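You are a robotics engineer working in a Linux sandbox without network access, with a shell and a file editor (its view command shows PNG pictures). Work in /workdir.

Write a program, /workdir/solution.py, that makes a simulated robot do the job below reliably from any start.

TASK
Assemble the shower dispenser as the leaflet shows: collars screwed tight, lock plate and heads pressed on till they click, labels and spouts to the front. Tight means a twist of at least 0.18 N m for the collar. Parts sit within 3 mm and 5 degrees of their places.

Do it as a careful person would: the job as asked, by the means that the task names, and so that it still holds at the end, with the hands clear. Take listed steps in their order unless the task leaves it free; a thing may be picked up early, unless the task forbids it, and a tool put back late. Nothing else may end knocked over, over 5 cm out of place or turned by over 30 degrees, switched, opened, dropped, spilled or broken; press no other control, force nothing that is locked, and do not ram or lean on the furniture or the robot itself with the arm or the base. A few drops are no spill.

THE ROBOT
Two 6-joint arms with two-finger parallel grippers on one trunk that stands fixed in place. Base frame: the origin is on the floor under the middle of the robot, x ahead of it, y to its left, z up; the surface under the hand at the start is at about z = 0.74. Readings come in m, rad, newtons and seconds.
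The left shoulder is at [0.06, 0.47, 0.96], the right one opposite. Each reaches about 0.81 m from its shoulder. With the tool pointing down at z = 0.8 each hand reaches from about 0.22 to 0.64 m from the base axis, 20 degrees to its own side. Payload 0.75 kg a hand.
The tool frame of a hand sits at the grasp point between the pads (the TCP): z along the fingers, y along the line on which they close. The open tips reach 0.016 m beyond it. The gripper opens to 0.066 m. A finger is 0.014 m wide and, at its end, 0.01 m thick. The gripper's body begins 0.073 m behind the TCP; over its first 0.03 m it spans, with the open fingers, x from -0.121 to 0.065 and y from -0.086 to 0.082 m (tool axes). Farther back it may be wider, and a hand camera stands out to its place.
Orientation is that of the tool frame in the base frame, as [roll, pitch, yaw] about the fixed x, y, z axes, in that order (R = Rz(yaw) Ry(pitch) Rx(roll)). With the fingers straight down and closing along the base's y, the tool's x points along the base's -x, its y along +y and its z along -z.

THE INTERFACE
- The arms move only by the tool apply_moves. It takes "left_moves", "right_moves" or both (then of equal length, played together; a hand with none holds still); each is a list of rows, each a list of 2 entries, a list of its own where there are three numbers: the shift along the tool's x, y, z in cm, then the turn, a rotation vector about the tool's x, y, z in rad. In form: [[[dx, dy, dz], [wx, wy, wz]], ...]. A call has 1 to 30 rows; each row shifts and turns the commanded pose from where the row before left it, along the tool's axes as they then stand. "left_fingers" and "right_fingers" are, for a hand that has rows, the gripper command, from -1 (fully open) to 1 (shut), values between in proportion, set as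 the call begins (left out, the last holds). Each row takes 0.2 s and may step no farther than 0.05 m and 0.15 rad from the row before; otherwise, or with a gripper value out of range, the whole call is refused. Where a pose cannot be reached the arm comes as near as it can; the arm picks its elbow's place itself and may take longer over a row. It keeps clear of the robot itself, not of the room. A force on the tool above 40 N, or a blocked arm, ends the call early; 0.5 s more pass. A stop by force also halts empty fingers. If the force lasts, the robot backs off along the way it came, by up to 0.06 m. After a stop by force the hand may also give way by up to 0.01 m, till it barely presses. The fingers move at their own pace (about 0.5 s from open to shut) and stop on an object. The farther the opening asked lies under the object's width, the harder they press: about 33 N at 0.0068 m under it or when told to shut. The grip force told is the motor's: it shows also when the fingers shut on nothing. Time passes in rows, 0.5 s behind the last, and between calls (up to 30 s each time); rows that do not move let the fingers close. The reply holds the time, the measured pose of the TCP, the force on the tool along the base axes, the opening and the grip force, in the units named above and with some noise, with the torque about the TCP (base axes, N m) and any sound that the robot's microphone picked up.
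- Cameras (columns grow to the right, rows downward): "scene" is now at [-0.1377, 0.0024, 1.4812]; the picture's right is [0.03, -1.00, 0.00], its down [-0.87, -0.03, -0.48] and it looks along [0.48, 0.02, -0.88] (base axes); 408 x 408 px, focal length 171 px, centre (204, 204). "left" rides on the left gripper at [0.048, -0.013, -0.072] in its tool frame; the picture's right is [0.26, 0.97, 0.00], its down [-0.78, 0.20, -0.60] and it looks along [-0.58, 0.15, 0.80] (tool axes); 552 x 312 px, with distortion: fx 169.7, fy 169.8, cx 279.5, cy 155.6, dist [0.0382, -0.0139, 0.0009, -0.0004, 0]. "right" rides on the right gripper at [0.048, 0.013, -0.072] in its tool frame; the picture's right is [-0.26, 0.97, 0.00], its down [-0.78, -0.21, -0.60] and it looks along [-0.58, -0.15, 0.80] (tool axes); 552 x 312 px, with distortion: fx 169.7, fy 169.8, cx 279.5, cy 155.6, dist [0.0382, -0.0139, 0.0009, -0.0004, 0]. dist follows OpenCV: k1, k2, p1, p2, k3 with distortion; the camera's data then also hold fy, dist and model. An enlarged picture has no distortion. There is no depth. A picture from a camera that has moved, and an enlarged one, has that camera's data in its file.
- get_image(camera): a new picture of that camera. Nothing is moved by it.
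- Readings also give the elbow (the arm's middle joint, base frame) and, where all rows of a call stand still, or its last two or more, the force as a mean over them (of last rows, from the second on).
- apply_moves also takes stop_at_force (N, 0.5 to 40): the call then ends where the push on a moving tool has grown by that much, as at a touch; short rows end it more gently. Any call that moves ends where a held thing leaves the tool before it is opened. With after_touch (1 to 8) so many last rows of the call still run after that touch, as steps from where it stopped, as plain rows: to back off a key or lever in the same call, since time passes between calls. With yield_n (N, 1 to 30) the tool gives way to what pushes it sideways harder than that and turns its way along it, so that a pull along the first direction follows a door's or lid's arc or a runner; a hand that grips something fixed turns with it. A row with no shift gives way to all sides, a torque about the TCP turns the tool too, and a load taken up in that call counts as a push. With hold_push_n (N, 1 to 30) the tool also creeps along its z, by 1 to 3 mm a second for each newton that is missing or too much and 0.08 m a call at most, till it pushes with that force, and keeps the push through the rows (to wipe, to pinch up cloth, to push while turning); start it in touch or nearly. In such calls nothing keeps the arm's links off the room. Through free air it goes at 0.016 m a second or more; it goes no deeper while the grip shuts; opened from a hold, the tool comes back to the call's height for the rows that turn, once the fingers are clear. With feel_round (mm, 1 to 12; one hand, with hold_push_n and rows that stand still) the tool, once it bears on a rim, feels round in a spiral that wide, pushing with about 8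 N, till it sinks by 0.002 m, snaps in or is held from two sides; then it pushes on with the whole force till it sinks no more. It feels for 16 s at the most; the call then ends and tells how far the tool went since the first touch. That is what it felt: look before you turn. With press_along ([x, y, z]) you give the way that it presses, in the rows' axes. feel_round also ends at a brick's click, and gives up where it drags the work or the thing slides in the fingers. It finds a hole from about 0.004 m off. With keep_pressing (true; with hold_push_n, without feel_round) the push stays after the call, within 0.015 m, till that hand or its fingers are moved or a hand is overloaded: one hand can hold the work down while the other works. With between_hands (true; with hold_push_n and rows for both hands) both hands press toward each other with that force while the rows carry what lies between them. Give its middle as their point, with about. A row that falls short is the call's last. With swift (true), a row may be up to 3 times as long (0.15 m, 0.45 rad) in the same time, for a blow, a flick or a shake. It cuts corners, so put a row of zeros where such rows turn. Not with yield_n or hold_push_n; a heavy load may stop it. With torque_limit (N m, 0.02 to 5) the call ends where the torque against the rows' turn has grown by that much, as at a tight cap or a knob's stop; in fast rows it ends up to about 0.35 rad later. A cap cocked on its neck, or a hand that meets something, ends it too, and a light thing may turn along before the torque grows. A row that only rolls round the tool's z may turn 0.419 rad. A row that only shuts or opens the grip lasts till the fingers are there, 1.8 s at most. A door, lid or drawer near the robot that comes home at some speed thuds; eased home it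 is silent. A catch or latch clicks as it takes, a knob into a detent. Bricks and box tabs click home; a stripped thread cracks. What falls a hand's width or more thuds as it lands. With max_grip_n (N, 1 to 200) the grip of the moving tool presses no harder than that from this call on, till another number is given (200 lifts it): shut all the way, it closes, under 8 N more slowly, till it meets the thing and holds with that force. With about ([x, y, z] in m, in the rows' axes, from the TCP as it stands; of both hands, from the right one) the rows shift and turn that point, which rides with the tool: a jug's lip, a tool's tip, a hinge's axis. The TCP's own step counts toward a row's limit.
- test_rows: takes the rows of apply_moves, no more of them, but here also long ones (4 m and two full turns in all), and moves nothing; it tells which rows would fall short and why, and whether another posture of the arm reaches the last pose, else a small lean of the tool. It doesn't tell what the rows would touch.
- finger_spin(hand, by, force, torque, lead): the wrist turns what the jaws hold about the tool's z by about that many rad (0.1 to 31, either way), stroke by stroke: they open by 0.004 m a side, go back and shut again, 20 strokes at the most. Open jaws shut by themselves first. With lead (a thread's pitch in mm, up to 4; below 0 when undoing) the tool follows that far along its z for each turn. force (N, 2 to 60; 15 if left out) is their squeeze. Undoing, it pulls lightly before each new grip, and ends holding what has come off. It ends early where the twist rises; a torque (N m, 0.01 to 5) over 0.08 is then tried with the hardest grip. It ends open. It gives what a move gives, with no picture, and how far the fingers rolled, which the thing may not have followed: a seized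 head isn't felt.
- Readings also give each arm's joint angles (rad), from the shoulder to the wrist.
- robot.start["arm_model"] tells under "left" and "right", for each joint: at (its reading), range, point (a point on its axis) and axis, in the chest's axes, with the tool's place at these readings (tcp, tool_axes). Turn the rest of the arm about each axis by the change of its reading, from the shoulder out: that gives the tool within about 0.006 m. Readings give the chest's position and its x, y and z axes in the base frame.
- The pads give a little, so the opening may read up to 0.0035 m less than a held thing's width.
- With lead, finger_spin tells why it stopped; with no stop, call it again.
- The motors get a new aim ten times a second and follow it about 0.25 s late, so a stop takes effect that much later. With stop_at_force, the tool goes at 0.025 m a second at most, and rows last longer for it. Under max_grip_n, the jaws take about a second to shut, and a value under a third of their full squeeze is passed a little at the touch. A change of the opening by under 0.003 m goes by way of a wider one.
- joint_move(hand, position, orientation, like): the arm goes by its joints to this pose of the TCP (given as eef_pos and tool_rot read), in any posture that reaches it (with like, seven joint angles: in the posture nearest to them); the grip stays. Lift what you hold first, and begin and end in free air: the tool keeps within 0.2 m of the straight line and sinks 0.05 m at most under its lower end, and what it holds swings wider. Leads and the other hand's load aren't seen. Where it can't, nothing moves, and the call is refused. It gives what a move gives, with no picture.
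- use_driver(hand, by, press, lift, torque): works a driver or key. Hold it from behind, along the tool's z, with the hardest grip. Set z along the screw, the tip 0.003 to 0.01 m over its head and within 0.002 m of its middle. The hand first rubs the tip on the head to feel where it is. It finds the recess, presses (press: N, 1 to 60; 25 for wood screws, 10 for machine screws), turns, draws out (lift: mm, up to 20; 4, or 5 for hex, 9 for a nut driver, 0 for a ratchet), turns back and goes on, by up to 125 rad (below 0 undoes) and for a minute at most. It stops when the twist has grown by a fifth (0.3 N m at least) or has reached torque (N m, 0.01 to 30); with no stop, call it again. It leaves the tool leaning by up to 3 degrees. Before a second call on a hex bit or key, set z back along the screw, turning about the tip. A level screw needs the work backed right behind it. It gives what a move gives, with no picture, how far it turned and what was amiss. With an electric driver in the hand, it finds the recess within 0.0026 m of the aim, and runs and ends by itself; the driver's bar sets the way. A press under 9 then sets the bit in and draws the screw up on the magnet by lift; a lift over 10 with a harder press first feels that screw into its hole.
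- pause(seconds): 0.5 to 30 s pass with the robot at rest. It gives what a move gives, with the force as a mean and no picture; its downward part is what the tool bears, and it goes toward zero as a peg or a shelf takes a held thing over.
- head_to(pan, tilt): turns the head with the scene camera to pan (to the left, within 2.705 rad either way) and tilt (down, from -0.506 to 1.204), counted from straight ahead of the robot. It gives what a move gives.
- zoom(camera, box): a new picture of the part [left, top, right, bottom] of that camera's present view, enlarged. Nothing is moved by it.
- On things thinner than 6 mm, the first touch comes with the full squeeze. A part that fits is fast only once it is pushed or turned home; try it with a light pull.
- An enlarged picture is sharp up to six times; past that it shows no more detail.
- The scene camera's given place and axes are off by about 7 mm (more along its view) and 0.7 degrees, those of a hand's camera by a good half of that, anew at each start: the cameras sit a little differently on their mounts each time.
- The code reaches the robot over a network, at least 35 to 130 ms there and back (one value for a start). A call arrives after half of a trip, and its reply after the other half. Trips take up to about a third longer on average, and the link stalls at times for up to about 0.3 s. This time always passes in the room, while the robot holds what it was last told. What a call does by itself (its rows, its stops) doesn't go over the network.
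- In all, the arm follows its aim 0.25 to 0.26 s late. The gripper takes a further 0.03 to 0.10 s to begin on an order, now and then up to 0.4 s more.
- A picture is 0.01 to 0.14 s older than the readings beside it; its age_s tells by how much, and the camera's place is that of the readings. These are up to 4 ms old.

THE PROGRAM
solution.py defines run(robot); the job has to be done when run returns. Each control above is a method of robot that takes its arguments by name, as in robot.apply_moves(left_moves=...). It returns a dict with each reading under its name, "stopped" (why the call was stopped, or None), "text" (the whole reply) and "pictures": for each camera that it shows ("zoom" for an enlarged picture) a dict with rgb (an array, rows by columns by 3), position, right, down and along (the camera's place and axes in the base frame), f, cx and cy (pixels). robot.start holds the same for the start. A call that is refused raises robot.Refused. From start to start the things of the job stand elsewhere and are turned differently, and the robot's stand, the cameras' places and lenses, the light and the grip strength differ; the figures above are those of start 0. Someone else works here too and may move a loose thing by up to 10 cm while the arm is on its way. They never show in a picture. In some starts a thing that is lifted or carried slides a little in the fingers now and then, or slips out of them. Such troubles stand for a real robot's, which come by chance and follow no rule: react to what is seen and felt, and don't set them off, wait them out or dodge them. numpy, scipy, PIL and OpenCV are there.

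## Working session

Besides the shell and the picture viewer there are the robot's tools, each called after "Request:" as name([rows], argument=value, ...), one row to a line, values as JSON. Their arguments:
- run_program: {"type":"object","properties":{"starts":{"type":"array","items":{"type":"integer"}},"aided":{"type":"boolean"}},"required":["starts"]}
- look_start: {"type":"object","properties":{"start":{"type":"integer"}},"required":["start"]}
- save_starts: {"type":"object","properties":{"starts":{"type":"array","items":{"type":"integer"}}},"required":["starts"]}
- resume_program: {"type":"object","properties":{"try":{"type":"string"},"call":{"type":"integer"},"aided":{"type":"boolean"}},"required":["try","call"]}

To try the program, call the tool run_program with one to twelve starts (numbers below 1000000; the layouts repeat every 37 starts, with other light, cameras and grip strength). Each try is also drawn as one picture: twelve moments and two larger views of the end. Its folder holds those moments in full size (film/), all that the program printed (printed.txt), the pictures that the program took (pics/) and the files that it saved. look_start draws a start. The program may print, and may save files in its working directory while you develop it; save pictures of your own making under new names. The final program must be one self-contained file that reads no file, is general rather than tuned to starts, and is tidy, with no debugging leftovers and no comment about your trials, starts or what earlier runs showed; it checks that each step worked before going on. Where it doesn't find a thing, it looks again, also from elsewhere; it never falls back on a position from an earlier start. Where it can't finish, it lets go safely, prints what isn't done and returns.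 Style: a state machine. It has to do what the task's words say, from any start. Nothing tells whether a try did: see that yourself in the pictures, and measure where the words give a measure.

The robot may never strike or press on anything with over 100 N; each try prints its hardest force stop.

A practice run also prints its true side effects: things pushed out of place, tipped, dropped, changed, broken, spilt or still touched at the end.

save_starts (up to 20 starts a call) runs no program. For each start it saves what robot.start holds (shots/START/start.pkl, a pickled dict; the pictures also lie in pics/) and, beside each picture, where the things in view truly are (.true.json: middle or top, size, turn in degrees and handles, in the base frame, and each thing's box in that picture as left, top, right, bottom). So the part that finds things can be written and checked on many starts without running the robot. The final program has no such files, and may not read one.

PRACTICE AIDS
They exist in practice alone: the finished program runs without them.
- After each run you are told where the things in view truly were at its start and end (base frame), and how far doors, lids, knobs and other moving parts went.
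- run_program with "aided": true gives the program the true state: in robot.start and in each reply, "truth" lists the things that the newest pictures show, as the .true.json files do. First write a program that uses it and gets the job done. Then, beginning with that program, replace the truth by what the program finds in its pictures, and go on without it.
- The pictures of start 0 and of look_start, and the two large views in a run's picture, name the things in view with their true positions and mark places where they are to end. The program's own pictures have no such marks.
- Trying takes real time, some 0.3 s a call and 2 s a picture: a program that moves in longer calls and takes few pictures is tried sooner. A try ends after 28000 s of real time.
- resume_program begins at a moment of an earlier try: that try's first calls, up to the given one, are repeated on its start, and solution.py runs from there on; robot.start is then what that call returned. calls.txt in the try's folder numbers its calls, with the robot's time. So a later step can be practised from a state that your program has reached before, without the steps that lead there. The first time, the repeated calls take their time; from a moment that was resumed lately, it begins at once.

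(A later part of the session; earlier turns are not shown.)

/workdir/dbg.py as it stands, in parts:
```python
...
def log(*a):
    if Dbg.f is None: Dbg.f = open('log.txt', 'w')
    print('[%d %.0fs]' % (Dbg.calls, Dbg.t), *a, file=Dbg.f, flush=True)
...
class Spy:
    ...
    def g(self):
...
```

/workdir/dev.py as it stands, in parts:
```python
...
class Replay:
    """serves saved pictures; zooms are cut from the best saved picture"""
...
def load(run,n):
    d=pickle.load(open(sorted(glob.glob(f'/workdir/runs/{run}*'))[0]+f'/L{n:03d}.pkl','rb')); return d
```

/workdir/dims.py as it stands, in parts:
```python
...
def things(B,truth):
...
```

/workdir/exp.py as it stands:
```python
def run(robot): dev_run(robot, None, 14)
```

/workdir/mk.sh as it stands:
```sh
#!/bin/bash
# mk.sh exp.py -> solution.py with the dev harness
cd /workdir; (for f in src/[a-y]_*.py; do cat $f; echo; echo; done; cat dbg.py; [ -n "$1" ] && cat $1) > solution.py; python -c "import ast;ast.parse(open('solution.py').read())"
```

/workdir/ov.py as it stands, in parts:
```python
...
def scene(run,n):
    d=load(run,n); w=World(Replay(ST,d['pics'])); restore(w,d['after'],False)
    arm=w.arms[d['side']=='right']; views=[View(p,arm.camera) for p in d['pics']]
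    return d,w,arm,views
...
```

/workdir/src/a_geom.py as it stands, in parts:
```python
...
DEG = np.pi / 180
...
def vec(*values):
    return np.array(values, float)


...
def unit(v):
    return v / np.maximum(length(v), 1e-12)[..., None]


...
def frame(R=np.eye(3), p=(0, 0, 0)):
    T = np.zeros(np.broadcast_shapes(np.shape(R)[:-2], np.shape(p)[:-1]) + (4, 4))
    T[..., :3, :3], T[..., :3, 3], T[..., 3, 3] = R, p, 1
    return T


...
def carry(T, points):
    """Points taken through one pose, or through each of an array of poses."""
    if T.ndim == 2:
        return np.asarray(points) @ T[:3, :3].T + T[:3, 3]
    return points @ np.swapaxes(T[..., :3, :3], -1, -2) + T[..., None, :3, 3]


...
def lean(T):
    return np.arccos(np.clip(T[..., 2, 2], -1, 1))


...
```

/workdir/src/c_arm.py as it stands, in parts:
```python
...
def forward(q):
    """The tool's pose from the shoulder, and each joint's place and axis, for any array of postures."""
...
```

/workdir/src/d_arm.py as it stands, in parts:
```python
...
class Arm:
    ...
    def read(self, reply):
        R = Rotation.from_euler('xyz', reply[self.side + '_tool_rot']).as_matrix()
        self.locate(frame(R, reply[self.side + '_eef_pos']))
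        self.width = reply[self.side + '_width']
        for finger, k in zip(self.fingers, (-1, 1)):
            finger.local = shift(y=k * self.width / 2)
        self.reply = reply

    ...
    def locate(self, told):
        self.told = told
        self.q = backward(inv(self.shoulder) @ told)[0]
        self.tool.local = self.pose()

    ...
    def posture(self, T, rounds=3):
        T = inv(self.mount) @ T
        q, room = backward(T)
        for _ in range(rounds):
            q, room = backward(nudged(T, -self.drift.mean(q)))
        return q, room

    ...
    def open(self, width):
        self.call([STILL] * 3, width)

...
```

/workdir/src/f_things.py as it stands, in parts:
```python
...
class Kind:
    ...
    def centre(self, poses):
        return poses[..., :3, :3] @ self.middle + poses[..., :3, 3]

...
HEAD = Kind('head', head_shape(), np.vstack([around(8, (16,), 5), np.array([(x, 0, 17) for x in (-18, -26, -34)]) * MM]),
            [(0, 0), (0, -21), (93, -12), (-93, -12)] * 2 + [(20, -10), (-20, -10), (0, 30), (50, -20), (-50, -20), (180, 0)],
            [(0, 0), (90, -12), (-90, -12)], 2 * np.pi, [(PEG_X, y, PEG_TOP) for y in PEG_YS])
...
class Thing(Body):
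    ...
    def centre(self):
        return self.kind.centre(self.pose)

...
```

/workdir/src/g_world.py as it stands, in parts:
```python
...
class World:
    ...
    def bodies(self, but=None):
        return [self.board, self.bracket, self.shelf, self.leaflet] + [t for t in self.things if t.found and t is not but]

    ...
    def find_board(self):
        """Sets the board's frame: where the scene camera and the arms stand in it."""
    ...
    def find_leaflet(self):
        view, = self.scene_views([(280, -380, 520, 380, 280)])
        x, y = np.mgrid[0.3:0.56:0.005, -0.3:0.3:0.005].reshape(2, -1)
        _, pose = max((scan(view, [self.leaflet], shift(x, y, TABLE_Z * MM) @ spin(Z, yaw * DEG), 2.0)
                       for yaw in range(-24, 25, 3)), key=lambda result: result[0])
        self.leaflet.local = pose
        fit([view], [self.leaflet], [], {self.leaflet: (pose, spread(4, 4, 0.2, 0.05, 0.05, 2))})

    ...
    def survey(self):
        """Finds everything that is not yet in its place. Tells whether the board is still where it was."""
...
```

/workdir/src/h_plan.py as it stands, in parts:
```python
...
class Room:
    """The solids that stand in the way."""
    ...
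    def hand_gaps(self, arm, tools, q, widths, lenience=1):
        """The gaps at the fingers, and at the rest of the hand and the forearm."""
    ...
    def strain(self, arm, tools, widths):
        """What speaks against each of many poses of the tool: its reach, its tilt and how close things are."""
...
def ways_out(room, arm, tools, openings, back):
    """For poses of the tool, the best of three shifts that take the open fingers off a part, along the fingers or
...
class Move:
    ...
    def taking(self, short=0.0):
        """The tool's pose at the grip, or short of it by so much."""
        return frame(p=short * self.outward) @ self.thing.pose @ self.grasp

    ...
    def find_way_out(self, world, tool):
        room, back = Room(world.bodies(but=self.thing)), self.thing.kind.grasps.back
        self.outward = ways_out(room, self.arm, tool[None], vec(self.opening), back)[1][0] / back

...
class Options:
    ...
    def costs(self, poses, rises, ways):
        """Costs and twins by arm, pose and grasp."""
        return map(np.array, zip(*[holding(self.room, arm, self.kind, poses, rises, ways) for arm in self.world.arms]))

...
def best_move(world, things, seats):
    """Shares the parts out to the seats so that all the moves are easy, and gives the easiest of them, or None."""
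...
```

```bash
cd /workdir; cat > /tmp/t.py <<'EOF'
from dev import *
import dev
run='runs/013_start58'
d=pickle.load(open(run+'/log.pkl','rb'))
print([( (vec(*t['centre'])-d['B'])*1e3,t['yaw']+90,t['tilt']) for t in d['truth'] if t['name']=='pump head'])
st=dict(d['start'],pictures={h:[l['pic'] for l in d['log'] if l['cam']==h][0] for h in('left','right')})
w=World(Replay(st,[l['pic'] for l in d['log'][:8]]))
oh,hu=dev.on_holder,dev.hunt
def on_holder(t,*a):
    r=oh(t,*a)
    if t.kind is HEAD: print('holder',round(r[0],2),HEAD.centre(r[1])*1e3,lean(r[1])/DEG)
    return r
def hunt(t,*a):
    r=hu(t,*a)
    if t.kind is HEAD: print('hunt',[(round(m,2),HEAD.centre(p)*1e3,round(lean(p)/DEG)) for m,p in r])
    return r
dev.on_holder,dev.hunt=on_holder,hunt
w.find_board(); w.find_leaflet(); w.survey()
for t in w.things[-3:]: print(t.credit,t.centre*1e3,t.sure)
EOF
PYTHONPATH=. python /tmp/t.py
```

```text
Traceback (most recent call last):
  File "/tmp/t.py", line 1, in <module>
    from dev import *
  File "/workdir/dev.py", line 2, in <module>
    for f in sorted(glob.glob('/workdir/src/[a-y]_*.py')): exec(compile(open(f).read(),f,'exec'))
                                                           ~~~~^^^^^^^^^^^^^^^^^^^^^^^^^^^^^^^^^^
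  File "/workdir/src/a_geom.py", line 4, in <module>
    import cv2
ModuleNotFoundError: No module named 'cv2'
```

```bash
cd /workdir; echo $PYTHONPATH; cp /tmp/t.py t37.py; python t37.py
```

```text
[(array([ 146., -215.,   22.]), 0.0, 0), (array([ 146., -275.,   22.]), 0.0, 0), (array([ 146., -335.,   22.]), 0.0, 0)]
holder 0.6 [ 146.25 -214.36   22.29] 1.7382193839723339
holder 0.63 [ 146.47 -274.58   22.28] 0.8270658936247723
holder 0.68 [ 146.57 -334.84   22.31] 0.6208662667396506
holder 0.6 [ 146.25 -214.32   22.29] 1.9570953572365124
holder 0.64 [ 146.47 -274.59   22.28] 0.8321507080068243
holder 0.59 [ 146.26 -214.39   22.3 ] 1.664629256972377
hunt [(np.float64(0.31), array([ 123.44, -128.48,   21.61]), 42), (np.float64(0.1), array([ 129.46, -131.49,   12.62]), 58), (np.float64(0.24), array([ 132.34, -127.68,   10.61]), 52), (np.float64(0.23), array([ 131.07, -133.67,   13.1 ]), 50)]
0.7585739483631256 [ 146.57 -334.84   22.31] True
0.7152011418176372 [ 146.47 -274.59   22.28] True
0.6716542263491238 [ 146.26 -214.39   22.3 ] False
```

```bash
cd /workdir; mkdir -p bak/s8; cp src/* bak/s8/; ./mk.sh exp.py
```

```text
(no output)
```

Request:
run_program(starts=[172,76,82,99], aided=true)

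```text
start 172: the program ran to its end; ended at 1155 s after 863 calls; force stops 0; side effects: none; picture: runs/033_start172/film.png
truly, at the start (base frame, m): shampoo bottle middle [0.338, 0.41, 0.803], turned 25.0 degrees; pump middle [0.465, 0.44, 0.816], turned -90.0 degrees; conditioner bottle middle [0.373, 0.138, 0.803], turned -100.0 degrees; pump middle [0.465, 0.38, 0.816], turned -90.0 degrees; body wash bottle middle [0.518, 0.451, 0.803], turned -174.0 degrees; collar middle [0.29, -0.055, 0.758], turned -90.0 degrees; pump head middle [0.441, -0.075, 0.772], turned -90.0 degrees; collar middle [0.29, -0.115, 0.758], turned -90.0 degrees; pump head middle [0.441, -0.135, 0.772], turned -90.0 degrees; collar middle [0.288, -0.184, 0.758], turned -18.0 degrees; lock plate middle [0.46, 0.11, 0.766], turned -90.0 degrees; dispenser bracket middle [0.295, 0.14, 0.806], turned -90.0 degrees; dispenser parts board middle [0.365, 0.14, 0.792], turned -90.0 degrees; yellow cloth middle [0.369, 0.665, 0.746]
truly, at the end (base frame, m): shampoo bottle middle [0.298, 0.201, 0.811], turned -90.0 degrees; conditioner bottle middle [0.297, 0.137, 0.811], turned -90.0 degrees; body wash bottle middle [0.296, 0.073, 0.811], turned -90.0 degrees; pump head middle [0.284, 0.137, 0.897], turned -90.0 degrees; collar middle [0.298, 0.201, 0.862], turned -161.0 degrees; pump head middle [0.284, 0.073, 0.896], turned -91.0 degrees; pump head middle [0.437, -0.204, 0.758], turned -139.0 degrees; lock plate middle [0.297, 0.138, 0.854], turned 90.0 degrees; yellow cloth middle [0.369, 0.665, 0.746]
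Not done: head on the pump in the green bottle.

start 76: the program ran to its end; ended at 2266 s after 1872 calls; force stops 0; side effects: none; picture: runs/033_start76/film.png
truly, at the start (base frame, m): shampoo bottle middle [0.49, 0.471, 0.803], turned 96.0 degrees; pump middle [0.515, 0.39, 0.816], turned -90.0 degrees; conditioner bottle middle [0.261, 0.049, 0.803], turned -44.0 degrees; pump middle [0.515, 0.33, 0.816], turned -90.0 degrees; body wash bottle middle [0.628, 0.292, 0.765], turned -60.0 degrees; pump middle [0.515, 0.27, 0.816], turned -90.0 degrees; collar middle [0.34, -0.105, 0.758], turned -90.0 degrees; pump head middle [0.491, -0.125, 0.772], turned -90.0 degrees; collar middle [0.34, -0.165, 0.758], turned -90.0 degrees; pump head middle [0.491, -0.185, 0.772], turned -90.0 degrees; collar middle [0.34, -0.225, 0.758], turned -90.0 degrees; pump head middle [0.491, -0.245, 0.772], turned -90.0 degrees; lock plate middle [0.51, 0.06, 0.766], turned -90.0 degrees; dispenser bracket middle [0.345, 0.09, 0.806], turned -90.0 degrees; dispenser parts board middle [0.415, 0.09, 0.792], turned -90.0 degrees; yellow cloth middle [0.419, 0.615, 0.746]
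truly, at the end (base frame, m): shampoo bottle middle [0.347, 0.152, 0.811], turned -90.0 degrees; conditioner bottle middle [0.346, 0.089, 0.811], turned -90.0 degrees; body wash bottle middle [0.347, 0.025, 0.811], turned -90.0 degrees; collar middle [0.347, 0.152, 0.862], turned 22.0 degrees; pump head middle [0.332, 0.088, 0.896], turned -90.0 degrees; collar middle [0.346, 0.089, 0.862], turned -53.0 degrees; pump head middle [0.333, 0.025, 0.897], turned -91.0 degrees; collar middle [0.347, 0.025, 0.862], turned -117.0 degrees; pump head middle [0.316, -0.139, 0.76], turned -131.0 degrees; lock plate middle [0.347, 0.089, 0.854], turned -90.0 degrees; yellow cloth middle [0.419, 0.615, 0.746]
Trouble: no free way for the left hand.
Trouble: no free way for the left hand.
Trouble: no free way for the left hand.
Trouble: no free way for the left hand.
Not done: head on the pump in the green bottle.

start 82: the program ran to its end; ended at 1512 s after 1120 calls; force stops 0; side effects: none; picture: runs/033_start82/film.png
truly, at the start (base frame, m): shampoo bottle middle [0.486, 0.35, 0.803], turned 162.0 degrees; pump middle [0.565, 0.39, 0.816], turned -90.0 degrees; conditioner bottle middle [0.671, 0.112, 0.772], turned 89.0 degrees; pump middle [0.565, 0.33, 0.816], turned -90.0 degrees; body wash bottle middle [0.358, 0.37, 0.803], turned -50.0 degrees; pump middle [0.565, 0.27, 0.816], turned -90.0 degrees; collar middle [0.39, -0.105, 0.758], turned -90.0 degrees; pump head middle [0.541, -0.125, 0.772], turned -90.0 degrees; collar middle [0.39, -0.165, 0.758], turned -90.0 degrees; pump head middle [0.548, -0.176, 0.762], turned 117.0 degrees; collar middle [0.402, -0.236, 0.758], turned 87.0 degrees; pump head middle [0.541, -0.245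, 0.772], turned -90.0 degrees; lock plate middle [0.56, 0.06, 0.766], turned -90.0 degrees; dispenser bracket middle [0.395, 0.09, 0.806], turned -90.0 degrees; dispenser parts board middle [0.465, 0.09, 0.792], turned -90.0 degrees; yellow cloth middle [0.469, 0.615, 0.746]
truly, at the end (base frame, m): shampoo bottle middle [0.396, 0.153, 0.811], turned -90.0 degrees; pump middle [0.396, 0.088, 0.836], turned 169.0 degrees; conditioner bottle middle [0.396, 0.088, 0.811], turned -90.0 degrees; pump middle [0.397, 0.025, 0.836], turned -76.0 degrees; body wash bottle middle [0.396, 0.025, 0.811], turned -90.0 degrees; pump middle [0.397, 0.154, 0.836], turned -166.0 degrees; collar middle [0.396, 0.088, 0.862], turned 7.0 degrees; pump head middle [0.382, 0.088, 0.896], turned -91.0 degrees; collar middle [0.396, 0.025, 0.862], turned -145.0 degrees; pump head middle [0.383, 0.153, 0.896], turned -88.0 degrees; collar middle [0.396, 0.153, 0.862], turned -104.0 degrees; pump head middle [0.383, 0.025, 0.895], turned -89.0 degrees; lock plate middle [0.396, 0.089, 0.854], turned -90.0 degrees
The dispenser is assembled.

start 99: the program ran to its end; ended at 1303 s after 1075 calls; force stops 0; side effects: none; picture: runs/033_start99/film.png
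truly, at the start (base frame, m): shampoo bottle middle [0.361, 0.3, 0.803], turned -163.0 degrees; pump middle [0.465, 0.34, 0.816], turned -90.0 degrees; conditioner bottle middle [0.559, 0.354, 0.793], turned 174.0 degrees; pump middle [0.465, 0.28, 0.816], turned -90.0 degrees; body wash bottle middle [0.277, 0.227, 0.803], turned 14.0 degrees; pump middle [0.465, 0.22, 0.816], turned -90.0 degrees; collar middle [0.29, -0.155, 0.758], turned -90.0 degrees; pump head middle [0.468, -0.159, 0.758], turned -153.0 degrees; collar middle [0.29, -0.215, 0.758], turned -90.0 degrees; pump head middle [0.441, -0.235, 0.772], turned -90.0 degrees; collar middle [0.29, -0.275, 0.758], turned -90.0 degrees; pump head middle [0.441, -0.295, 0.772], turned -90.0 degrees; lock plate middle [0.46, 0.01, 0.766], turned -90.0 degrees; dispenser bracket middle [0.295, 0.04, 0.806], turned -90.0 degrees; dispenser parts board middle [0.365, 0.04, 0.792], turned -90.0 degrees
truly, at the end (base frame, m): shampoo bottle middle [0.296, 0.104, 0.811], turned -90.0 degrees; conditioner bottle middle [0.295, 0.04, 0.811], turned -90.0 degrees; body wash bottle middle [0.296, -0.024, 0.811], turned -90.0 degrees; pump middle [0.296, -0.024, 0.836], turned -94.0 degrees; collar middle [0.295, 0.04, 0.862], turned -129.0 degrees; pump head middle [0.283, 0.104, 0.896], turned -90.0 degrees; collar middle [0.296, -0.024, 0.862], turned -41.0 degrees; pump head middle [0.281, 0.041, 0.896], turned -90.0 degrees; collar middle [0.296, 0.104, 0.862], turned 19.0 degrees; pump head middle [0.282, -0.024, 0.896], turned -90.0 degrees; lock plate middle [0.296, 0.04, 0.854], turned 90.0 degrees; yellow cloth middle [0.369, 0.565, 0.746]
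Trouble: the fingers have met something beside the orange bottle.
The dispenser is assembled.
```

```bash
cd /workdir; cat > ov.sh <<'EOF'
#!/bin/bash
for r in "$@"; do echo "== $r"; grep "STATE\|TROUBLE\|END" runs/$r/log.txt | awk '{ if ($3=="STATE") printf "%s ", substr($4,1,4); else printf "\n%s\n", substr($0,1,140)}'; done
EOF
chmod +x ov.sh; ./ov.sh 033_start172 033_start76 033_start82 033_start99; grep -n "SURVEY" -A6 runs/033_start172/log.txt | grep "head" | cut -c1-220; tail -60 runs/033_start172/log.txt | grep -v "^\[[0-9]* [0-9]*s\]     apply" | cut -c1-230
```

```text
== 033_start172
prep surv take carr put_ chec take carr put_ chec insp chec insp chec insp chec take carr put_ chec take carr put_ chec take carr put_ chec take carr put_ chec take carr put_ chec fast take carr put_ chec fast take carr put_ chec fast take carr put_ chec fast insp chec surv sear sear sear sear sear sear insp chec take carr put_ fast take carr put_ fast insp chec insp chec take insp chec insp chec insp chec insp chec insp chec insp give 
[863 1154s] END real 1795 cpu 188
== 033_start76
prep surv take carr put_ chec insp chec take carr put_ chec insp chec insp chec insp chec insp chec take carr set_ chec take carr set_ chec take carr put_ chec take carr put_ chec take carr put_ chec take carr put_ chec take carr put_ chec fast take carr put_ chec fast take carr put_ chec fast take carr put_ chec fast take carr put_ fast take carr put_ fast take take carr set_ chec take surv take carr set_ chec take 
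[1057 1309s] TROUBLE Trouble('no free way for the left hand') 
reco surv take 
[1064 1309s] TROUBLE Trouble('no free way for the left hand') 
reco surv take 
[1071 1309s] TROUBLE Trouble('no free way for the left hand') 
reco surv take 
[1078 1309s] TROUBLE Trouble('no free way for the left hand') 
reco surv take carr set_ chec take carr set_ chec take carr set_ chec take carr set_ chec take carr set_ chec take carr set_ chec take carr set_ chec take carr set_ chec surv take take take surv take carr set_ chec take carr set_ chec take carr set_ chec take carr set_ chec take carr set_ chec take carr set_ chec take carr set_ chec take carr set_ chec take carr set_ chec take carr set_ chec take carr set_ chec take carr set_ chec take carr set_ chec take carr set_ chec take carr set_ chec take carr set_ chec take carr set_ chec take carr set_ chec take give 
[1872 2266s] END real 3642 cpu 476
== 033_start82
prep surv take carr put_ chec insp chec take carr put_ chec insp chec insp chec insp chec insp chec take carr set_ chec insp chec insp chec insp chec take carr set_ chec take carr put_ chec take carr put_ chec take carr put_ chec take carr put_ chec take carr put_ chec fast take carr put_ chec fast take take carr set_ chec take carr put_ chec fast take carr put_ chec fast take carr put_ fast take take carr set_ chec take carr set_ chec take carr put_ fast take surv insp chec take carr set_ chec take carr put_ fast revi fast leve fast fast leve fast fast leve fast fini 
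[1120 1512s] END real 2340 cpu 228
== 033_start99
prep surv insp chec take carr put_ chec insp chec take carr put_ chec insp chec insp chec insp chec insp chec take carr set_ chec take 
[206 221s] TROUBLE Trouble('the fingers have met something beside the orange bottle') 
reco surv take carr put_ chec take carr put_ chec take carr put_ chec take carr put_ chec take surv take carr put_ chec fast take carr put_ chec fast take carr put_ chec fast take carr put_ chec fast take carr put_ fast take carr put_ fast insp chec insp chec insp chec insp chec take insp chec insp chec take carr set_ chec take carr put_ fast revi fast leve fast fast leve fast fast leve fast fini 
[1075 1303s] END real 2030 cpu 209
11-[14 9s]        True False head cr 0.31 c[ 133.4 -129.    12.2] yaw -109.5 lean 54.7 TRUE c[ 146. -215.   22.] yaw 0.0 tilt 0 err [-12.6  86.   -9.8] 
1015-[696 889s]        False False head cr 0.13 c[ 133.1 -128.9   12.9] yaw -109.4 lean 53.9 TRUE c[ 147. -216.   22.] yaw 0.0 tilt 0 err [-13.9  87.1  -9.1] 
1016-[696 889s] STATE search head
[830 1088s]        head cr 0.54 c[ 140.8 -343.4    7.9] yaw -54.3 lean 23.9 TRUE c[ 142. -344.    8.] yaw -49.0 tilt 24 err [-1.2  0.6 -0.1] 
[830 1088s] STATE inspect head
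[831 1094s]   arrived left [ 2.7  2.4 -1.2  0.1  0.6  0.2]
[831 1094s] STATE check head
[833 1094s] LOOK 118 left  tool [   0.5 -275.9  113.9] moved [-1.   0.8  1.  -0.1  0.2  0. ] board 0.71 172 br [ 1.3 -1.7 -0.2]
[833 1094s]        head cr 0.74 c[ 139.9 -343.4    8.5] yaw -53.5 lean 23.8 TRUE c[ 142. -344.    8.] yaw -49.0 tilt 24 err [-2.1  0.6  0.5] 
[833 1094s] STATE take 
[833 1094s] MOVE cost 7.88 right head STAGE from [ 132.5 -339.7   21.7] z [ 0.1  0.3 -1. ] x [ 0.7 -0.7 -0.2] to [  48.  -198.3   25.5] z [-0.4  0.3 -0.9] x [ 0.7 -0.6 -0.5] w 8.1
[837 1109s]   arrived left [ 0.1 -2.6 -1.4  0.2  0.8  0.1]
[840 1117s]   arrived right [-0.8  2.7 -1.  -0.  -0.1 -0.2]
[842 1117s] LOOK 119 right  tool [ 130.  -356.2   66.3] moved [-0.8 -1.3  0.5 -0.7 -0.1 -0.3] board 0.67 226 br [ 1.2 -1.4 -0.1]
[842 1117s]        head cr 0.79 c[ 140.4 -343.7    8.2] yaw -53.5 lean 23.9 TRUE c[ 142. -344.    8.] yaw -49.0 tilt 24 err [-1.6  0.3  0.2] 
[842 1117s] STATE inspect head
[844 1123s]   arrived right [-1.7 -2.4 -0.9 -0.4  0.  -0.4]
[844 1123s] STATE check head
[846 1123s] LOOK 120 right  tool [ 245.1 -454.4   43. ] moved [-1.1  0.8 -1.8 -0.1 -0.2 -0.1] board 0.55 143 br [ 1.4 -1.3 -0.1]
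[846 1123s]        head cr 0.76 c[ 140.7 -343.2    8. ] yaw -53.7 lean 24.0 TRUE c[ 142. -344.    8.] yaw -49.0 tilt 24 err [-1.3  0.8  0. ] 
[846 1123s] STATE inspect head
[847 1128s]   arrived right [ 1.5 -0.7  3.1  0.3 -0.1  0.4]
[847 1128s] STATE check head
[849 1128s] LOOK 121 right  tool [ 194.7 -357.7  146. ] moved [ 0.9 -1.4  1.4 -0.2 -0.1  0.2] board 0.79 343 br [ 1.4 -1.3 -0.1]
[849 1128s]        head cr 0.75 c[ 140.7 -343.4    7.9] yaw -53.6 lean 23.9 TRUE c[ 142. -344.    8.] yaw -49.0 tilt 24 err [-1.3  0.6 -0.1] 
[849 1128s] STATE inspect head
[850 1132s]   arrived right [ 0.1 -1.2 -1.4 -0.1  0.3  0. ]
[850 1132s] STATE check head
[852 1132s] LOOK 122 right  tool [ 145.1 -317.   235.6] moved [ 0.2 -1.3  1.3 -0.2 -0.3  0. ] board 0.87 279 br [ 1.4 -1.3 -0.1]
[852 1132s]        head cr 0.80 c[ 140.8 -343.5    8. ] yaw -53.5 lean 23.9 TRUE c[ 142. -344.    8.] yaw -49.0 tilt 24 err [-1.2  0.5  0. ] 
[852 1132s] STATE inspect head
[853 1136s]   arrived right [-1.4  2.3  1.3  0.2 -0.1 -0. ]
[853 1136s] STATE check head
[855 1136s] LOOK 123 right  tool [ 197.7 -470.1  172.2] moved [-0.1  0.1  0.9 -0.3 -0.   0. ] board 0.53 175 br [ 0.6 -1.3  0.1]
[855 1136s]        head cr 0.74 c[ 140.8 -343.2    8.1] yaw -53.5 lean 23.8 TRUE c[ 142. -344.    8.] yaw -49.0 tilt 24 err [-1.2  0.8  0.1] 
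[855 1136s] STATE inspect head
[858 1146s]   arrived right [-0.5 -1.2 -1.2  0.   0.3  0.1]
[858 1146s] STATE check head
[860 1146s] LOOK 124 right  tool [ 131.3 -326.9   85.2] moved [ 0.6  0.5  0.2 -0.3 -0.1  0.2] board 0.92 139 br [ 0.6 -1.3  0.1]
[860 1146s]        head cr 0.84 c[ 140.9 -343.3    8.3] yaw -53.5 lean 23.8 TRUE c[ 142. -344.    8.] yaw -49.0 tilt 24 err [-1.1  0.7  0.3] 
[860 1146s] STATE inspect head
[860 1146s] STATE give_up head
[863 1154s]   arrived right [ 3.6 -1.8 -1.6 -0.3  0.4  0. ]
[863 1154s] END real 1795 cpu 188
```

```bash
cd /workdir; awk '/STATE fasten/{n++} n>=6' runs/033_start76/log.txt | grep "MOVE\|STATE check\|TROUBLE\|  head cr\|STATE surv" | awk '/MOVE/{print prev; print $0} {if ($0 ~ /head cr/) prev=$0} /TROUBLE|surv/{print}' | cut -c1-215 | head -64
```

```text
[959 1172s] MOVE cost 5.18 right head STAGE from [ 155.7 -326.5   28.1] z [-0.  0. -1.] x [-1.  0.  0.] to [ -52.4 -226.3   22. ] z [ 0.  0. -1.] x [ 0.2 -1.   0. ] w 24.5
[965 1187s]        head cr 0.62 c[ 146.5 -335.1   22.6] yaw -0.2 lean 0.1 TRUE c[ 147. -335.   22.] yaw 0.0 tilt 0 err [-0.5 -0.1  0.6] 
[965 1187s] MOVE cost 4.71 right head STAGE from [ 160.4 -335.1   34.4] z [ 0. -0. -1.] x [-1.  0. -0.] to [ -52.4 -226.3   22. ] z [ 0.  0. -1.] x [ 0.2 -1.   0. ] w 24.5
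[997 1222s]        head cr 0.88 c[ -48.7 -238.8   10.4] yaw 100.1 lean 0.1 TRUE c[ -48. -239.   10.] yaw 100.0 tilt 0 err [-0.7  0.2  0.4] 
[997 1222s] MOVE cost 1.49 left head head on the pump in the green bottle from [ -51.6 -222.8   21.8] z [ 0.1 -0.3 -0.9] x [-0.2  0.9 -0.3] to [  4.7  63.6 157.5] z [-0.3  0.  -0.9] x [ 0.9 -0.  -0.3] w 24.5
[1006 1241s] STATE survey head
[1006 1241s]        head cr 0.02 c[ -48.3 -238.7   10.3] yaw 100.1 lean 0.1 TRUE c[   9. -314.    8.] yaw 116.0 tilt 21 err [-57.3  75.3   2.3] 
[1017 1253s] MOVE cost 5.09 right head STAGE from [   4.2 -304.4   23.3] z [ 0.  0. -1.] x [-0.4  0.9  0. ] to [ -51.9 -214.1   21.6] z [-0.2  0.3 -0.9] x [ 0.5 -0.8 -0.3] w 24.5
[1054 1300s]        head cr 0.81 c[ -59.5 -200.    10.5] yaw -60.5 lean 0.1 TRUE c[ -59. -200.   10.] yaw -61.0 tilt 0 err [-0.5 -0.   0.5] 
[1054 1300s] MOVE cost 2.32 left head head on the pump in the green bottle from [ -52.7 -209.7   21.9] z [ 0.  -0.3 -0.9] x [ 0.  -0.9  0.3] to [  0.2  65.9 157.4] z [ 0.3 -0.2 -0.9] x [ 0.8 -0.4  0.3] w 24.5
[1057 1309s] TROUBLE Trouble('no free way for the left hand') 
[1057 1309s] STATE survey head
[1054 1300s]        head cr 0.81 c[ -59.5 -200.    10.5] yaw -60.5 lean 0.1 TRUE c[ -59. -200.   10.] yaw -61.0 tilt 0 err [-0.5 -0.   0.5] 
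[1064 1309s] MOVE cost 3.44 left head head on the pump in the green bottle from [ -52.3 -208.4   21.6] z [-0.  -0.4 -0.9] x [ 0.  -0.9  0.4] to [  0.8  65.8 157.4] z [ 0.3 -0.2 -0.9] x [ 0.8 -0.4  0.3] w 24.5
[1064 1309s] TROUBLE Trouble('no free way for the left hand') 
[1064 1309s] STATE survey head
[1054 1300s]        head cr 0.81 c[ -59.5 -200.    10.5] yaw -60.5 lean 0.1 TRUE c[ -59. -200.   10.] yaw -61.0 tilt 0 err [-0.5 -0.   0.5] 
[1071 1309s] MOVE cost 4.39 left head head on the pump in the green bottle from [ -52.3 -208.4   21.6] z [-0.  -0.4 -0.9] x [ 0.  -0.9  0.4] to [  1.2  65.7 157.4] z [ 0.3 -0.2 -0.9] x [ 0.8 -0.4  0.3] w 24.5
[1071 1309s] TROUBLE Trouble('no free way for the left hand') 
[1071 1309s] STATE survey head
[1054 1300s]        head cr 0.81 c[ -59.5 -200.    10.5] yaw -60.5 lean 0.1 TRUE c[ -59. -200.   10.] yaw -61.0 tilt 0 err [-0.5 -0.   0.5] 
[1078 1309s] MOVE cost 5.35 left head head on the pump in the green bottle from [ -52.3 -208.4   21.6] z [-0.  -0.4 -0.9] x [ 0.  -0.9  0.4] to [  1.6  65.6 157.4] z [ 0.3 -0.2 -0.9] x [ 0.8 -0.4  0.3] w 24.5
[1078 1309s] TROUBLE Trouble('no free way for the left hand') 
[1078 1309s] STATE survey head
[1054 1300s]        head cr 0.81 c[ -59.5 -200.    10.5] yaw -60.5 lean 0.1 TRUE c[ -59. -200.   10.] yaw -61.0 tilt 0 err [-0.5 -0.   0.5] 
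[1085 1309s] MOVE cost 5.53 right head STAGE from [ -51.1 -212.9   21.7] z [-0.2  0.3 -0.9] x [ 0.5 -0.8 -0.3] to [ -51.9 -204.1   21.6] z [-0.2  0.3 -0.9] x [ 0.5 -0.8 -0.3] w 24.5
[1109 1350s]        head cr 0.82 c[ -58.8 -188.2   10.5] yaw -60.2 lean 0.1 TRUE c[ -59. -189.   10.] yaw -60.0 tilt 0 err [0.2 0.8 0.5] 
[1109 1350s] MOVE cost 5.54 right head STAGE from [ -50.7 -202.3   21.8] z [-0.2  0.3 -0.9] x [ 0.5 -0.8 -0.3] to [ -51.9 -204.1   21.6] z [-0.2  0.3 -0.9] x [ 0.5 -0.8 -0.3] w 24.5
[1134 1376s]        head cr 0.81 c[ -60.3 -189.5   10.4] yaw -59.9 lean 0.1 TRUE c[ -60. -190.   10.] yaw -60.0 tilt 0 err [-0.3  0.5  0.4] 
[1134 1376s] MOVE cost 5.52 right head STAGE from [ -52.1 -203.6   21.8] z [-0.2  0.3 -0.9] x [ 0.5 -0.8 -0.3] to [ -51.9 -204.1   21.6] z [-0.2  0.3 -0.9] x [ 0.5 -0.8 -0.3] w 24.5
[1159 1404s]        head cr 0.81 c[ -59.9 -190.3   10.5] yaw -59.8 lean 0.1 TRUE c[ -60. -191.   10.] yaw -60.0 tilt 0 err [0.1 0.7 0.5] 
[1159 1404s] MOVE cost 5.50 right head STAGE from [ -51.7 -204.4   21.8] z [-0.2  0.3 -0.9] x [ 0.5 -0.8 -0.3] to [ -51.9 -204.1   21.6] z [-0.2  0.3 -0.9] x [ 0.5 -0.8 -0.3] w 24.5
[1186 1432s]        head cr 0.80 c[ -58.8 -190.1   10.6] yaw -60.0 lean 0.1 TRUE c[ -58. -191.   10.] yaw -60.0 tilt 0 err [-0.8  0.9  0.6] 
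[1186 1432s] MOVE cost 5.51 right head STAGE from [ -50.6 -204.2   21.9] z [-0.2  0.3 -0.9] x [ 0.5 -0.8 -0.3] to [ -51.9 -204.1   21.6] z [-0.2  0.3 -0.9] x [ 0.5 -0.8 -0.3] w 24.5
[1209 1457s]        head cr 0.81 c[ -58.9 -190.5   10.7] yaw -60.3 lean 0.1 TRUE c[ -59. -192.   10.] yaw -61.0 tilt 0 err [0.1 1.5 0.7] 
[1209 1457s] MOVE cost 5.51 right head STAGE from [ -50.9 -204.7   22. ] z [-0.2  0.3 -0.9] x [ 0.5 -0.8 -0.3] to [ -51.9 -204.1   21.6] z [-0.2  0.3 -0.9] x [ 0.5 -0.8 -0.3] w 24.5
[1241 1489s]        head cr 0.82 c[ -59.5 -188.6   10.6] yaw -60.1 lean 0.1 TRUE c[ -59. -190.   10.] yaw -60.0 tilt 0 err [-0.5  1.4  0.6] 
[1241 1489s] MOVE cost 5.52 right head STAGE from [ -51.3 -202.7   22. ] z [-0.2  0.3 -0.9] x [ 0.5 -0.8 -0.3] to [ -51.9 -204.1   21.6] z [-0.2  0.3 -0.9] x [ 0.5 -0.8 -0.3] w 24.5
[1267 1518s]        head cr 0.80 c[ -58.5 -190.2   10.6] yaw -60.2 lean 0.2 TRUE c[ -58. -192.   10.] yaw -60.0 tilt 0 err [-0.5  1.8  0.6] 
[1267 1518s] MOVE cost 5.49 right head STAGE from [ -51.5 -202.2   22.4] z [-0.  0. -1.] x [ 0.3 -1.  -0. ] to [ -37. -218.   22.] z [ 0.  0. -1.] x [-0.3  1.   0. ] w 24.5
[1309 1562s] STATE survey head
[1309 1562s]        head cr 0.42 c[ -38.4 -208.8   14.5] yaw -71.3 lean 14.1 TRUE c[ -27. -233.    8.] yaw 122.0 tilt 21 err [-11.4  24.2   6.5] 
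[1319 1572s] MOVE cost 5.30 right head STAGE from [ -32.  -222.3   23.7] z [-0.  0. -1.] x [-0.5  0.8  0. ] to [ -51.9 -204.1   21.6] z [-0.2  0.3 -0.9] x [ 0.5 -0.8 -0.3] w 24.5
[1326 1588s]        head cr 0.48 c[ -38.7 -209.    16. ] yaw -68.1 lean 17.2 TRUE c[ -27. -233.    8.] yaw 122.0 tilt 21 err [-11.7  24.    8. ] 
[1326 1588s] MOVE cost 5.66 right head STAGE from [ -31.4 -225.3   22.8] z [-0.2  0.4 -0.9] x [ 0.3 -0.8 -0.5] to [ -52.4 -203.1   21.9] z [-0.1  0.2 -1. ] x [ 0.5 -0.9 -0.2] w 24.5
[1333 1602s]        head cr 0.51 c[ -27.6 -233.5    8.9] yaw 121.4 lean 23.1 TRUE c[ -27. -233.    8.] yaw 122.0 tilt 21 err [-0.6 -0.5  0.9] 
[1333 1602s] MOVE cost 5.43 right head STAGE from [ -30.9 -223.3   24.8] z [-0.3  0.  -1. ] x [-0.5  0.8  0.2] to [ -52.4 -203.1   21.9] z [-0.1  0.2 -1. ] x [ 0.5 -0.9 -0.2] w 24.5
[1345 1624s] STATE survey head
[1344 1620s]        head cr 0.40 c[ -22.5 -216.3    8.1] yaw -150.9 lean 16.4 TRUE c[ -27. -233.    8.] yaw 122.0 tilt 21 err [ 4.5 16.7  0.1] 
[1355 1631s] MOVE cost 5.30 right head STAGE from [ -32.1 -222.2   23.6] z [-0.  0. -1.] x [-0.5  0.9  0. ] to [ -51.9 -204.1   21.6] z [-0.2  0.3 -0.9] x [ 0.5 -0.8 -0.3] w 24.5
[1386 1675s]        head cr 0.79 c[ -58.9 -190.2   10.2] yaw -60.3 lean 0.2 TRUE c[ -58. -191.   10.] yaw -61.0 tilt 0 err [-0.9  0.8  0.2] 
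[1386 1675s] MOVE cost 5.52 right head STAGE from [ -50.8 -204.4   21.5] z [-0.2  0.3 -0.9] x [ 0.5 -0.8 -0.3] to [ -51.9 -204.1   21.6] z [-0.2  0.3 -0.9] x [ 0.5 -0.8 -0.3] w 24.5
[1412 1705s]        head cr 0.81 c[ -59.3 -189.3   10.5] yaw -60.3 lean 0.2 TRUE c[ -59. -190.   10.] yaw -61.0 tilt 0 err [-0.3  0.7  0.5] 
[1412 1705s] MOVE cost 5.52 right head STAGE from [ -51.2 -203.5   21.9] z [-0.2  0.3 -0.9] x [ 0.5 -0.8 -0.3] to [ -51.9 -204.1   21.6] z [-0.2  0.3 -0.9] x [ 0.5 -0.8 -0.3] w 24.5
[1437 1735s]        head cr 0.79 c[ -58.6 -189.1   10.5] yaw -60.0 lean 0.1 TRUE c[ -58. -190.   10.] yaw -60.0 tilt 0 err [-0.6  0.9  0.5] 
[1437 1735s] MOVE cost 5.51 right head STAGE from [ -50.4 -203.2   21.9] z [-0.2  0.3 -0.9] x [ 0.5 -0.8 -0.3] to [ -51.9 -204.1   21.6] z [-0.2  0.3 -0.9] x [ 0.5 -0.8 -0.3] w 24.5
[1474 1773s]        head cr 0.79 c[ -58.9 -189.1   10.6] yaw -60.2 lean 0.1 TRUE c[ -59. -190.   10.] yaw -61.0 tilt 0 err [0.1 0.9 0.6] 
[1474 1773s] MOVE cost 5.54 right head STAGE from [ -50.8 -203.2   21.9] z [-0.2  0.3 -0.9] x [ 0.5 -0.8 -0.3] to [ -51.9 -204.1   21.6] z [-0.2  0.3 -0.9] x [ 0.5 -0.8 -0.3] w 24.5
[1500 1804s]        head cr 0.81 c[ -59.6 -190.1   10.5] yaw -59.9 lean 0.1 TRUE c[ -59. -191.   10.] yaw -60.0 tilt 0 err [-0.6  0.9  0.5] 
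[1500 1804s] MOVE cost 5.57 right head STAGE from [ -51.4 -204.2   21.9] z [-0.2  0.3 -0.9] x [ 0.5 -0.8 -0.3] to [ -51.9 -204.1   21.6] z [-0.2  0.3 -0.9] x [ 0.5 -0.8 -0.3] w 24.5
[1525 1834s]        head cr 0.81 c[ -59.6 -191.5   10.6] yaw -60.4 lean 0.2 TRUE c[ -59. -193.   10.] yaw -61.0 tilt 0 err [-0.6  1.5  0.6] 
[1525 1834s] MOVE cost 5.60 right head STAGE from [ -51.5 -205.7   22. ] z [-0.2  0.3 -0.9] x [ 0.5 -0.8 -0.3] to [ -51.9 -204.1   21.6] z [-0.2  0.3 -0.9] x [ 0.5 -0.8 -0.3] w 24.5
[1550 1865s]        head cr 0.79 c[ -59.7 -189.    10.5] yaw -60.0 lean 0.2 TRUE c[ -59. -190.   10.] yaw -60.0 tilt 0 err [-0.7  1.   0.5] 
```

```bash
cd /workdir; grep -n "^\[105[0-7] " runs/033_start76/log.txt | grep -v "apply_moves" | cut -c1-200; cat ov.py | head -30
```

```text
1537:[1050 1296s]   glide True [-0.4  0.3 -5.   0.  -0.2  0.1] -> [-0.5  0.1 -1.  -0.  -0.1  0.2]
1540:[1052 1300s]   glide True [  3.3 -14.6  42.4   0.    0.    0. ] -> [-2.1 -1.9 -0.  -0.1  0.1 -0.2]
1541:[1052 1300s] STATE check head
1542:[1054 1300s] LOOK 136 right  tool [ -47.2 -227.6   62.9] moved [-0.  -0.5 -0.  -0.  -0.   0.1] board 0.78 163 br [ 1.1  0.7 -0.3]
1543:[1054 1300s]        head cr 0.81 c[ -59.5 -200.    10.5] yaw -60.5 lean 0.1 TRUE c[ -59. -200.   10.] yaw -61.0 tilt 0 err [-0.5 -0.   0.5] 
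1544:[1054 1300s] STATE take 
1545:[1054 1300s] MOVE cost 2.32 left head head on the pump in the green bottle from [ -52.7 -209.7   21.9] z [ 0.  -0.3 -0.9] x [ 0.  -0.9  0.3] to [  0.2  65.9 157.4] z [ 0.3 -0.2 -0.9] x [ 0.8 -0.4
1549:[1057 1309s]   arrived right [ 0.5 -0.9  2.8 -0.3  0.6  0.1]
1550:[1057 1309s] TROUBLE Trouble('no free way for the left hand') 
1551:[1057 1309s] STATE recover head
1552:[1057 1309s] STATE survey head
# ov.py run:n:pic ... -> overlays with current models (refit)
exec(open('dev.py').read())
import re
src=open('dbg.py').read()
exec(src[src.index('def frames'):src.index('_view = View')])
ST=pickle.load(open('shots/1/start.pkl','rb'))
def scene(run,n):
    d=load(run,n); w=World(Replay(ST,d['pics'])); restore(w,d['after'],False)
    arm=w.arms[d['side']=='right']; views=[View(p,arm.camera) for p in d['pics']]
    return d,w,arm,views
if __name__=='__main__':
    ims=[]
    for a in sys.argv[1:]:
        run,n,k=a.split(':'); d,w,arm,views=scene(run,int(n)); v=views[int(k)]
        bl=[b for b in w.bodies()+arm.fingers if b is not w.leaflet]
        ims+= [draw(v,[],scale=1.7),draw(v,bl,bl,scale=1.7,apart=5)]
    grid(ims,2)
```

```bash
cd /workdir; cat > t38.py <<'EOF'
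exec(open('ov.py').read().split("if __name__")[0])
d,w,arm,views=scene('033_start76',136)
for a in w.arms: a.locate(a.shoulder@forward(a.parking)[0])
h=[t for t in w.things if not t.seat][0]
m=best_move(w,[h],w.steps[4]); print(m.cost,m.arm.side)
m.find_way_out(w,m.taking()); print(m.outward)
arm=m.arm; goal,play=arm.posture(m.taking(.045)); print(goal,play,arm.q,arm.posture(m.taking())[1])
self=Room(w.bodies()); load=None
def raised(q, height, pull):
    pose = arm.pose(q)
    inward = unit((arm.mount[:3, 3] - pose[:3, 3]) * (1, 1, 0))
    q, play = arm.posture(frame(p=max(height - pose[2, 3], 0) * Z + pull * inward) @ pose, 1)
    return q if play > 0.02 else None
def gaps_along(path):
    tools = arm.pose(path)
    return [p.min(1) for p in self.hand_gaps(arm, tools, path, np.full(len(path), arm.width))]
print(np.array(gaps_along(np.array([arm.q, goal])))*1e3)
for height, pull in product((0, 0.12, 0.16, 0.2, 0.24, 0.29, 0.35, 0.42), (0, 0.04, 0.1)):
    vias = [raised(q, height, pull) for q in (arm.q, goal)]
    if any(via is None for via in vias): print(height,pull,[v is None for v in vias]); continue
    knots, path = [arm.q, *vias, goal], []
    for a, b in zip(knots, knots[1:]):
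        n = int(np.abs(b - a) @ vec(0.6, 0.6, 0.45, 0.2, 0.25, 0.12) / 0.015) + 1
        path.append(a + (b - a) * np.arange(1, n + 1)[:, None] / n)
    path = np.vstack(path); g=np.array(gaps_along(path))*1e3
    k=g.min(0).argmin()
    print(height,pull,g.min(1),k,len(path),arm.pose(path[k])[:3,3]*1e3)
EOF
python t38.py
```

```text
2.319904884473088 left
[-0.01  0.34  0.94]
[-1.15  0.89  1.02 -0.16  0.91 -2.72] 0.25934284389015927 [ 0.67 -0.57  1.89 -0.    1.82  0.32] 0.25062170726849686
[[35.   22.  ]
 [35.   12.76]]
0 0 [-1.95 -4.34] 185 202 [  13.41 -142.46  103.96]
0 0.04 [-7.61 -4.35] 179 223 [ 28.6  -67.55 131.12]
0 0.1 [-11.51  -2.67] 199 253 [-39.17 -59.16 103.01]
0.12 0 [15.54 -0.33] 200 206 [ -52.88 -194.94   98.95]
0.12 0.04 [-3.15  2.33] 178 218 [ 17.91 -73.06 172.55]
0.12 0.1 [-4.2   3.53] 191 247 [-29.87 -42.37 162.03]
0.16 0 [22.    0.62] 204 210 [ -52.46 -196.41  100.74]
0.16 0.04 [21.34  3.15] 211 218 [ -56.8  -184.61   95.7 ]
0.16 0.1 [6.94 2.24] 233 243 [ -59.8  -176.11   91.41]
0.2 0 [22.    2.31] 211 217 [ -51.94 -198.14   99.4 ]
0.2 0.04 [22.   -0.26] 212 218 [ -55.54 -188.06   99.3 ]
0.2 0.1 [20.46  2.72] 231 240 [ -58.79 -178.61   98.81]
0.24 0 [22.    4.29] 223 229 [ -51.3  -200.17   96.03]
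0.24 0.04 [22.   -1.41] 214 219 [ -54.47 -191.15  100.16]
0.24 0.1 [21.47  3.62] 234 241 [ -56.75 -184.15   96.44]
0.29 0 [False, True]
0.29 0.04 [22.   -1.12] 226 232 [ -53.33 -194.68  103.41]
0.29 0.1 [22.    0.45] 235 241 [ -55.65 -187.36   98.75]
0.35 0 [False, True]
0.35 0.04 [False, True]
0.35 0.1 [22.   -1.15] 239 244 [ -54.42 -191.16  100.  ]
0.42 0 [False, True]
0.42 0.04 [False, True]
0.42 0.1 [True, False]
```

```bash
cd /workdir; cat > t39.py <<'EOF'
exec(open('ov.py').read().split("if __name__")[0])
d,w,arm,views=scene('033_start172',124)
for a in w.arms: a.locate(a.shoulder@forward(a.parking)[0])
h=[t for t in w.things if not t.seat][0]
print(h.pose[:3,3]*1e3,carry(h.pose,HEAD.hull)[:,2].min()*1e3)
room=Room(w.bodies(but=h)); g=HEAD.grasps; arm=w.arms[1]
tools=h.pose@g.taken; q,play=arm.posture(tools)
f,b=room.hand_gaps(arm,tools,q,g.openings,3); f,b=f.min(1)*1e3,b.min(1)*1e3
s=room.strain(arm,tools,g.openings); o=ways_out(room,arm,tools,g.openings,g.back)[0]
for k in np.argsort(-np.minimum(np.minimum(f,b-4),(play-.1)*30))[:16]: print(k,g.widths[k]*1e3,round(g.costs[k],1),tools[k,:3,3]*1e3,tools[k,:3,2],tools[k,:3,0],'f %.1f b %.1f play %.2f s %.1f o %.1f'%(f[k],b[k],play[k],s[k],o[k]))
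m=best_move(w,[h],w.steps[4]); print(m and m.cost)
EOF
python t39.py; python ov.py 033_start172:124:1 033_start172:119:1
```

```text
[ 152.64 -355.      3.6 ] 0.48795470130749524
451 8.1 2.2 [ 132.25 -338.11   21.63] [ 0.17  0.15 -0.97] [ 0.66 -0.75  0.  ] f 1.1 b 35.0 play 0.26 s 1500.5 o 0.7
433 8.1 2.2 [ 132.25 -338.11   21.63] [ 0.17  0.15 -0.97] [-0.66  0.75 -0.  ] f 1.1 b 35.0 play 0.25 s 1500.6 o 0.7
434 8.1 2.2 [ 133.53 -339.52   21.46] [ 0.05  0.28 -0.96] [-0.68  0.71  0.17] f 1.1 b 35.0 play 0.32 s 1500.4 o 0.7
450 8.1 2.2 [ 133.53 -339.52   21.46] [ 0.05  0.28 -0.96] [ 0.68 -0.71 -0.17] f 1.1 b 35.0 play 0.33 s 1500.3 o 0.7
452 8.1 2.2 [ 131.01 -336.65   21.46] [ 0.28  0.02 -0.96] [ 0.62 -0.77  0.17] f 0.3 b 35.0 play 0.27 s 1500.5 o 0.5
432 8.1 2.2 [ 131.01 -336.65   21.46] [ 0.28  0.02 -0.96] [-0.62  0.77 -0.17] f 0.3 b 35.0 play 0.26 s 1500.5 o 0.5
3 24.5 0.0 [ 147.31 -356.04   23.73] [-0.06  0.4  -0.92] [ 0.68 -0.66 -0.33] f -0.1 b 35.0 play 0.51 s 1500.2 o 0.2
62 24.5 0.0 [ 147.31 -356.04   23.73] [-0.06  0.4  -0.92] [-0.68  0.66  0.33] f -0.1 b 35.0 play 0.49 s 1500.2 o 0.2
0 24.5 0.0 [ 149.62 -357.96   21.71] [-0.4   0.67 -0.63] [ 0.55 -0.37 -0.75] f -0.2 b 17.1 play 0.37 s 1501.4 o 1.2
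61 24.5 0.0 [ 146.48 -355.2    24.04] [ 0.05  0.28 -0.96] [-0.68  0.71  0.17] f -0.3 b 35.0 play 0.35 s 1500.3 o 0.3
4 24.5 0.0 [ 146.48 -355.2    24.04] [ 0.05  0.28 -0.96] [ 0.68 -0.71 -0.17] f -0.3 b 35.0 play 0.36 s 1500.2 o 0.2
2 24.5 0.0 [ 148.13 -356.79   23.23] [-0.18  0.51 -0.84] [ 0.66 -0.58 -0.49] f -0.5 b 35.0 play 0.50 s 1500.3 o 0.4
63 24.5 0.0 [ 148.13 -356.79   23.23] [-0.18  0.51 -0.84] [-0.66  0.58  0.49] f -0.5 b 35.0 play 0.65 s 1500.3 o 0.4
64 24.5 0.0 [ 148.9  -357.44   22.55] [-0.29  0.6  -0.75] [-0.61  0.48  0.63] f -0.5 b 17.9 play 0.82 s 1500.9 o 0.7
1 24.5 0.0 [ 148.9  -357.44   22.55] [-0.29  0.6  -0.75] [ 0.61 -0.48 -0.63] f -0.5 b 33.5 play 0.42 s 1500.6 o 0.7
81 24.5 0.3 [ 146.04 -353.88   24.25] [ 0.12  0.09 -0.99] [-0.81  0.58 -0.04] f -0.8 b 35.0 play 0.38 s 1500.1 o 0.6
None
```

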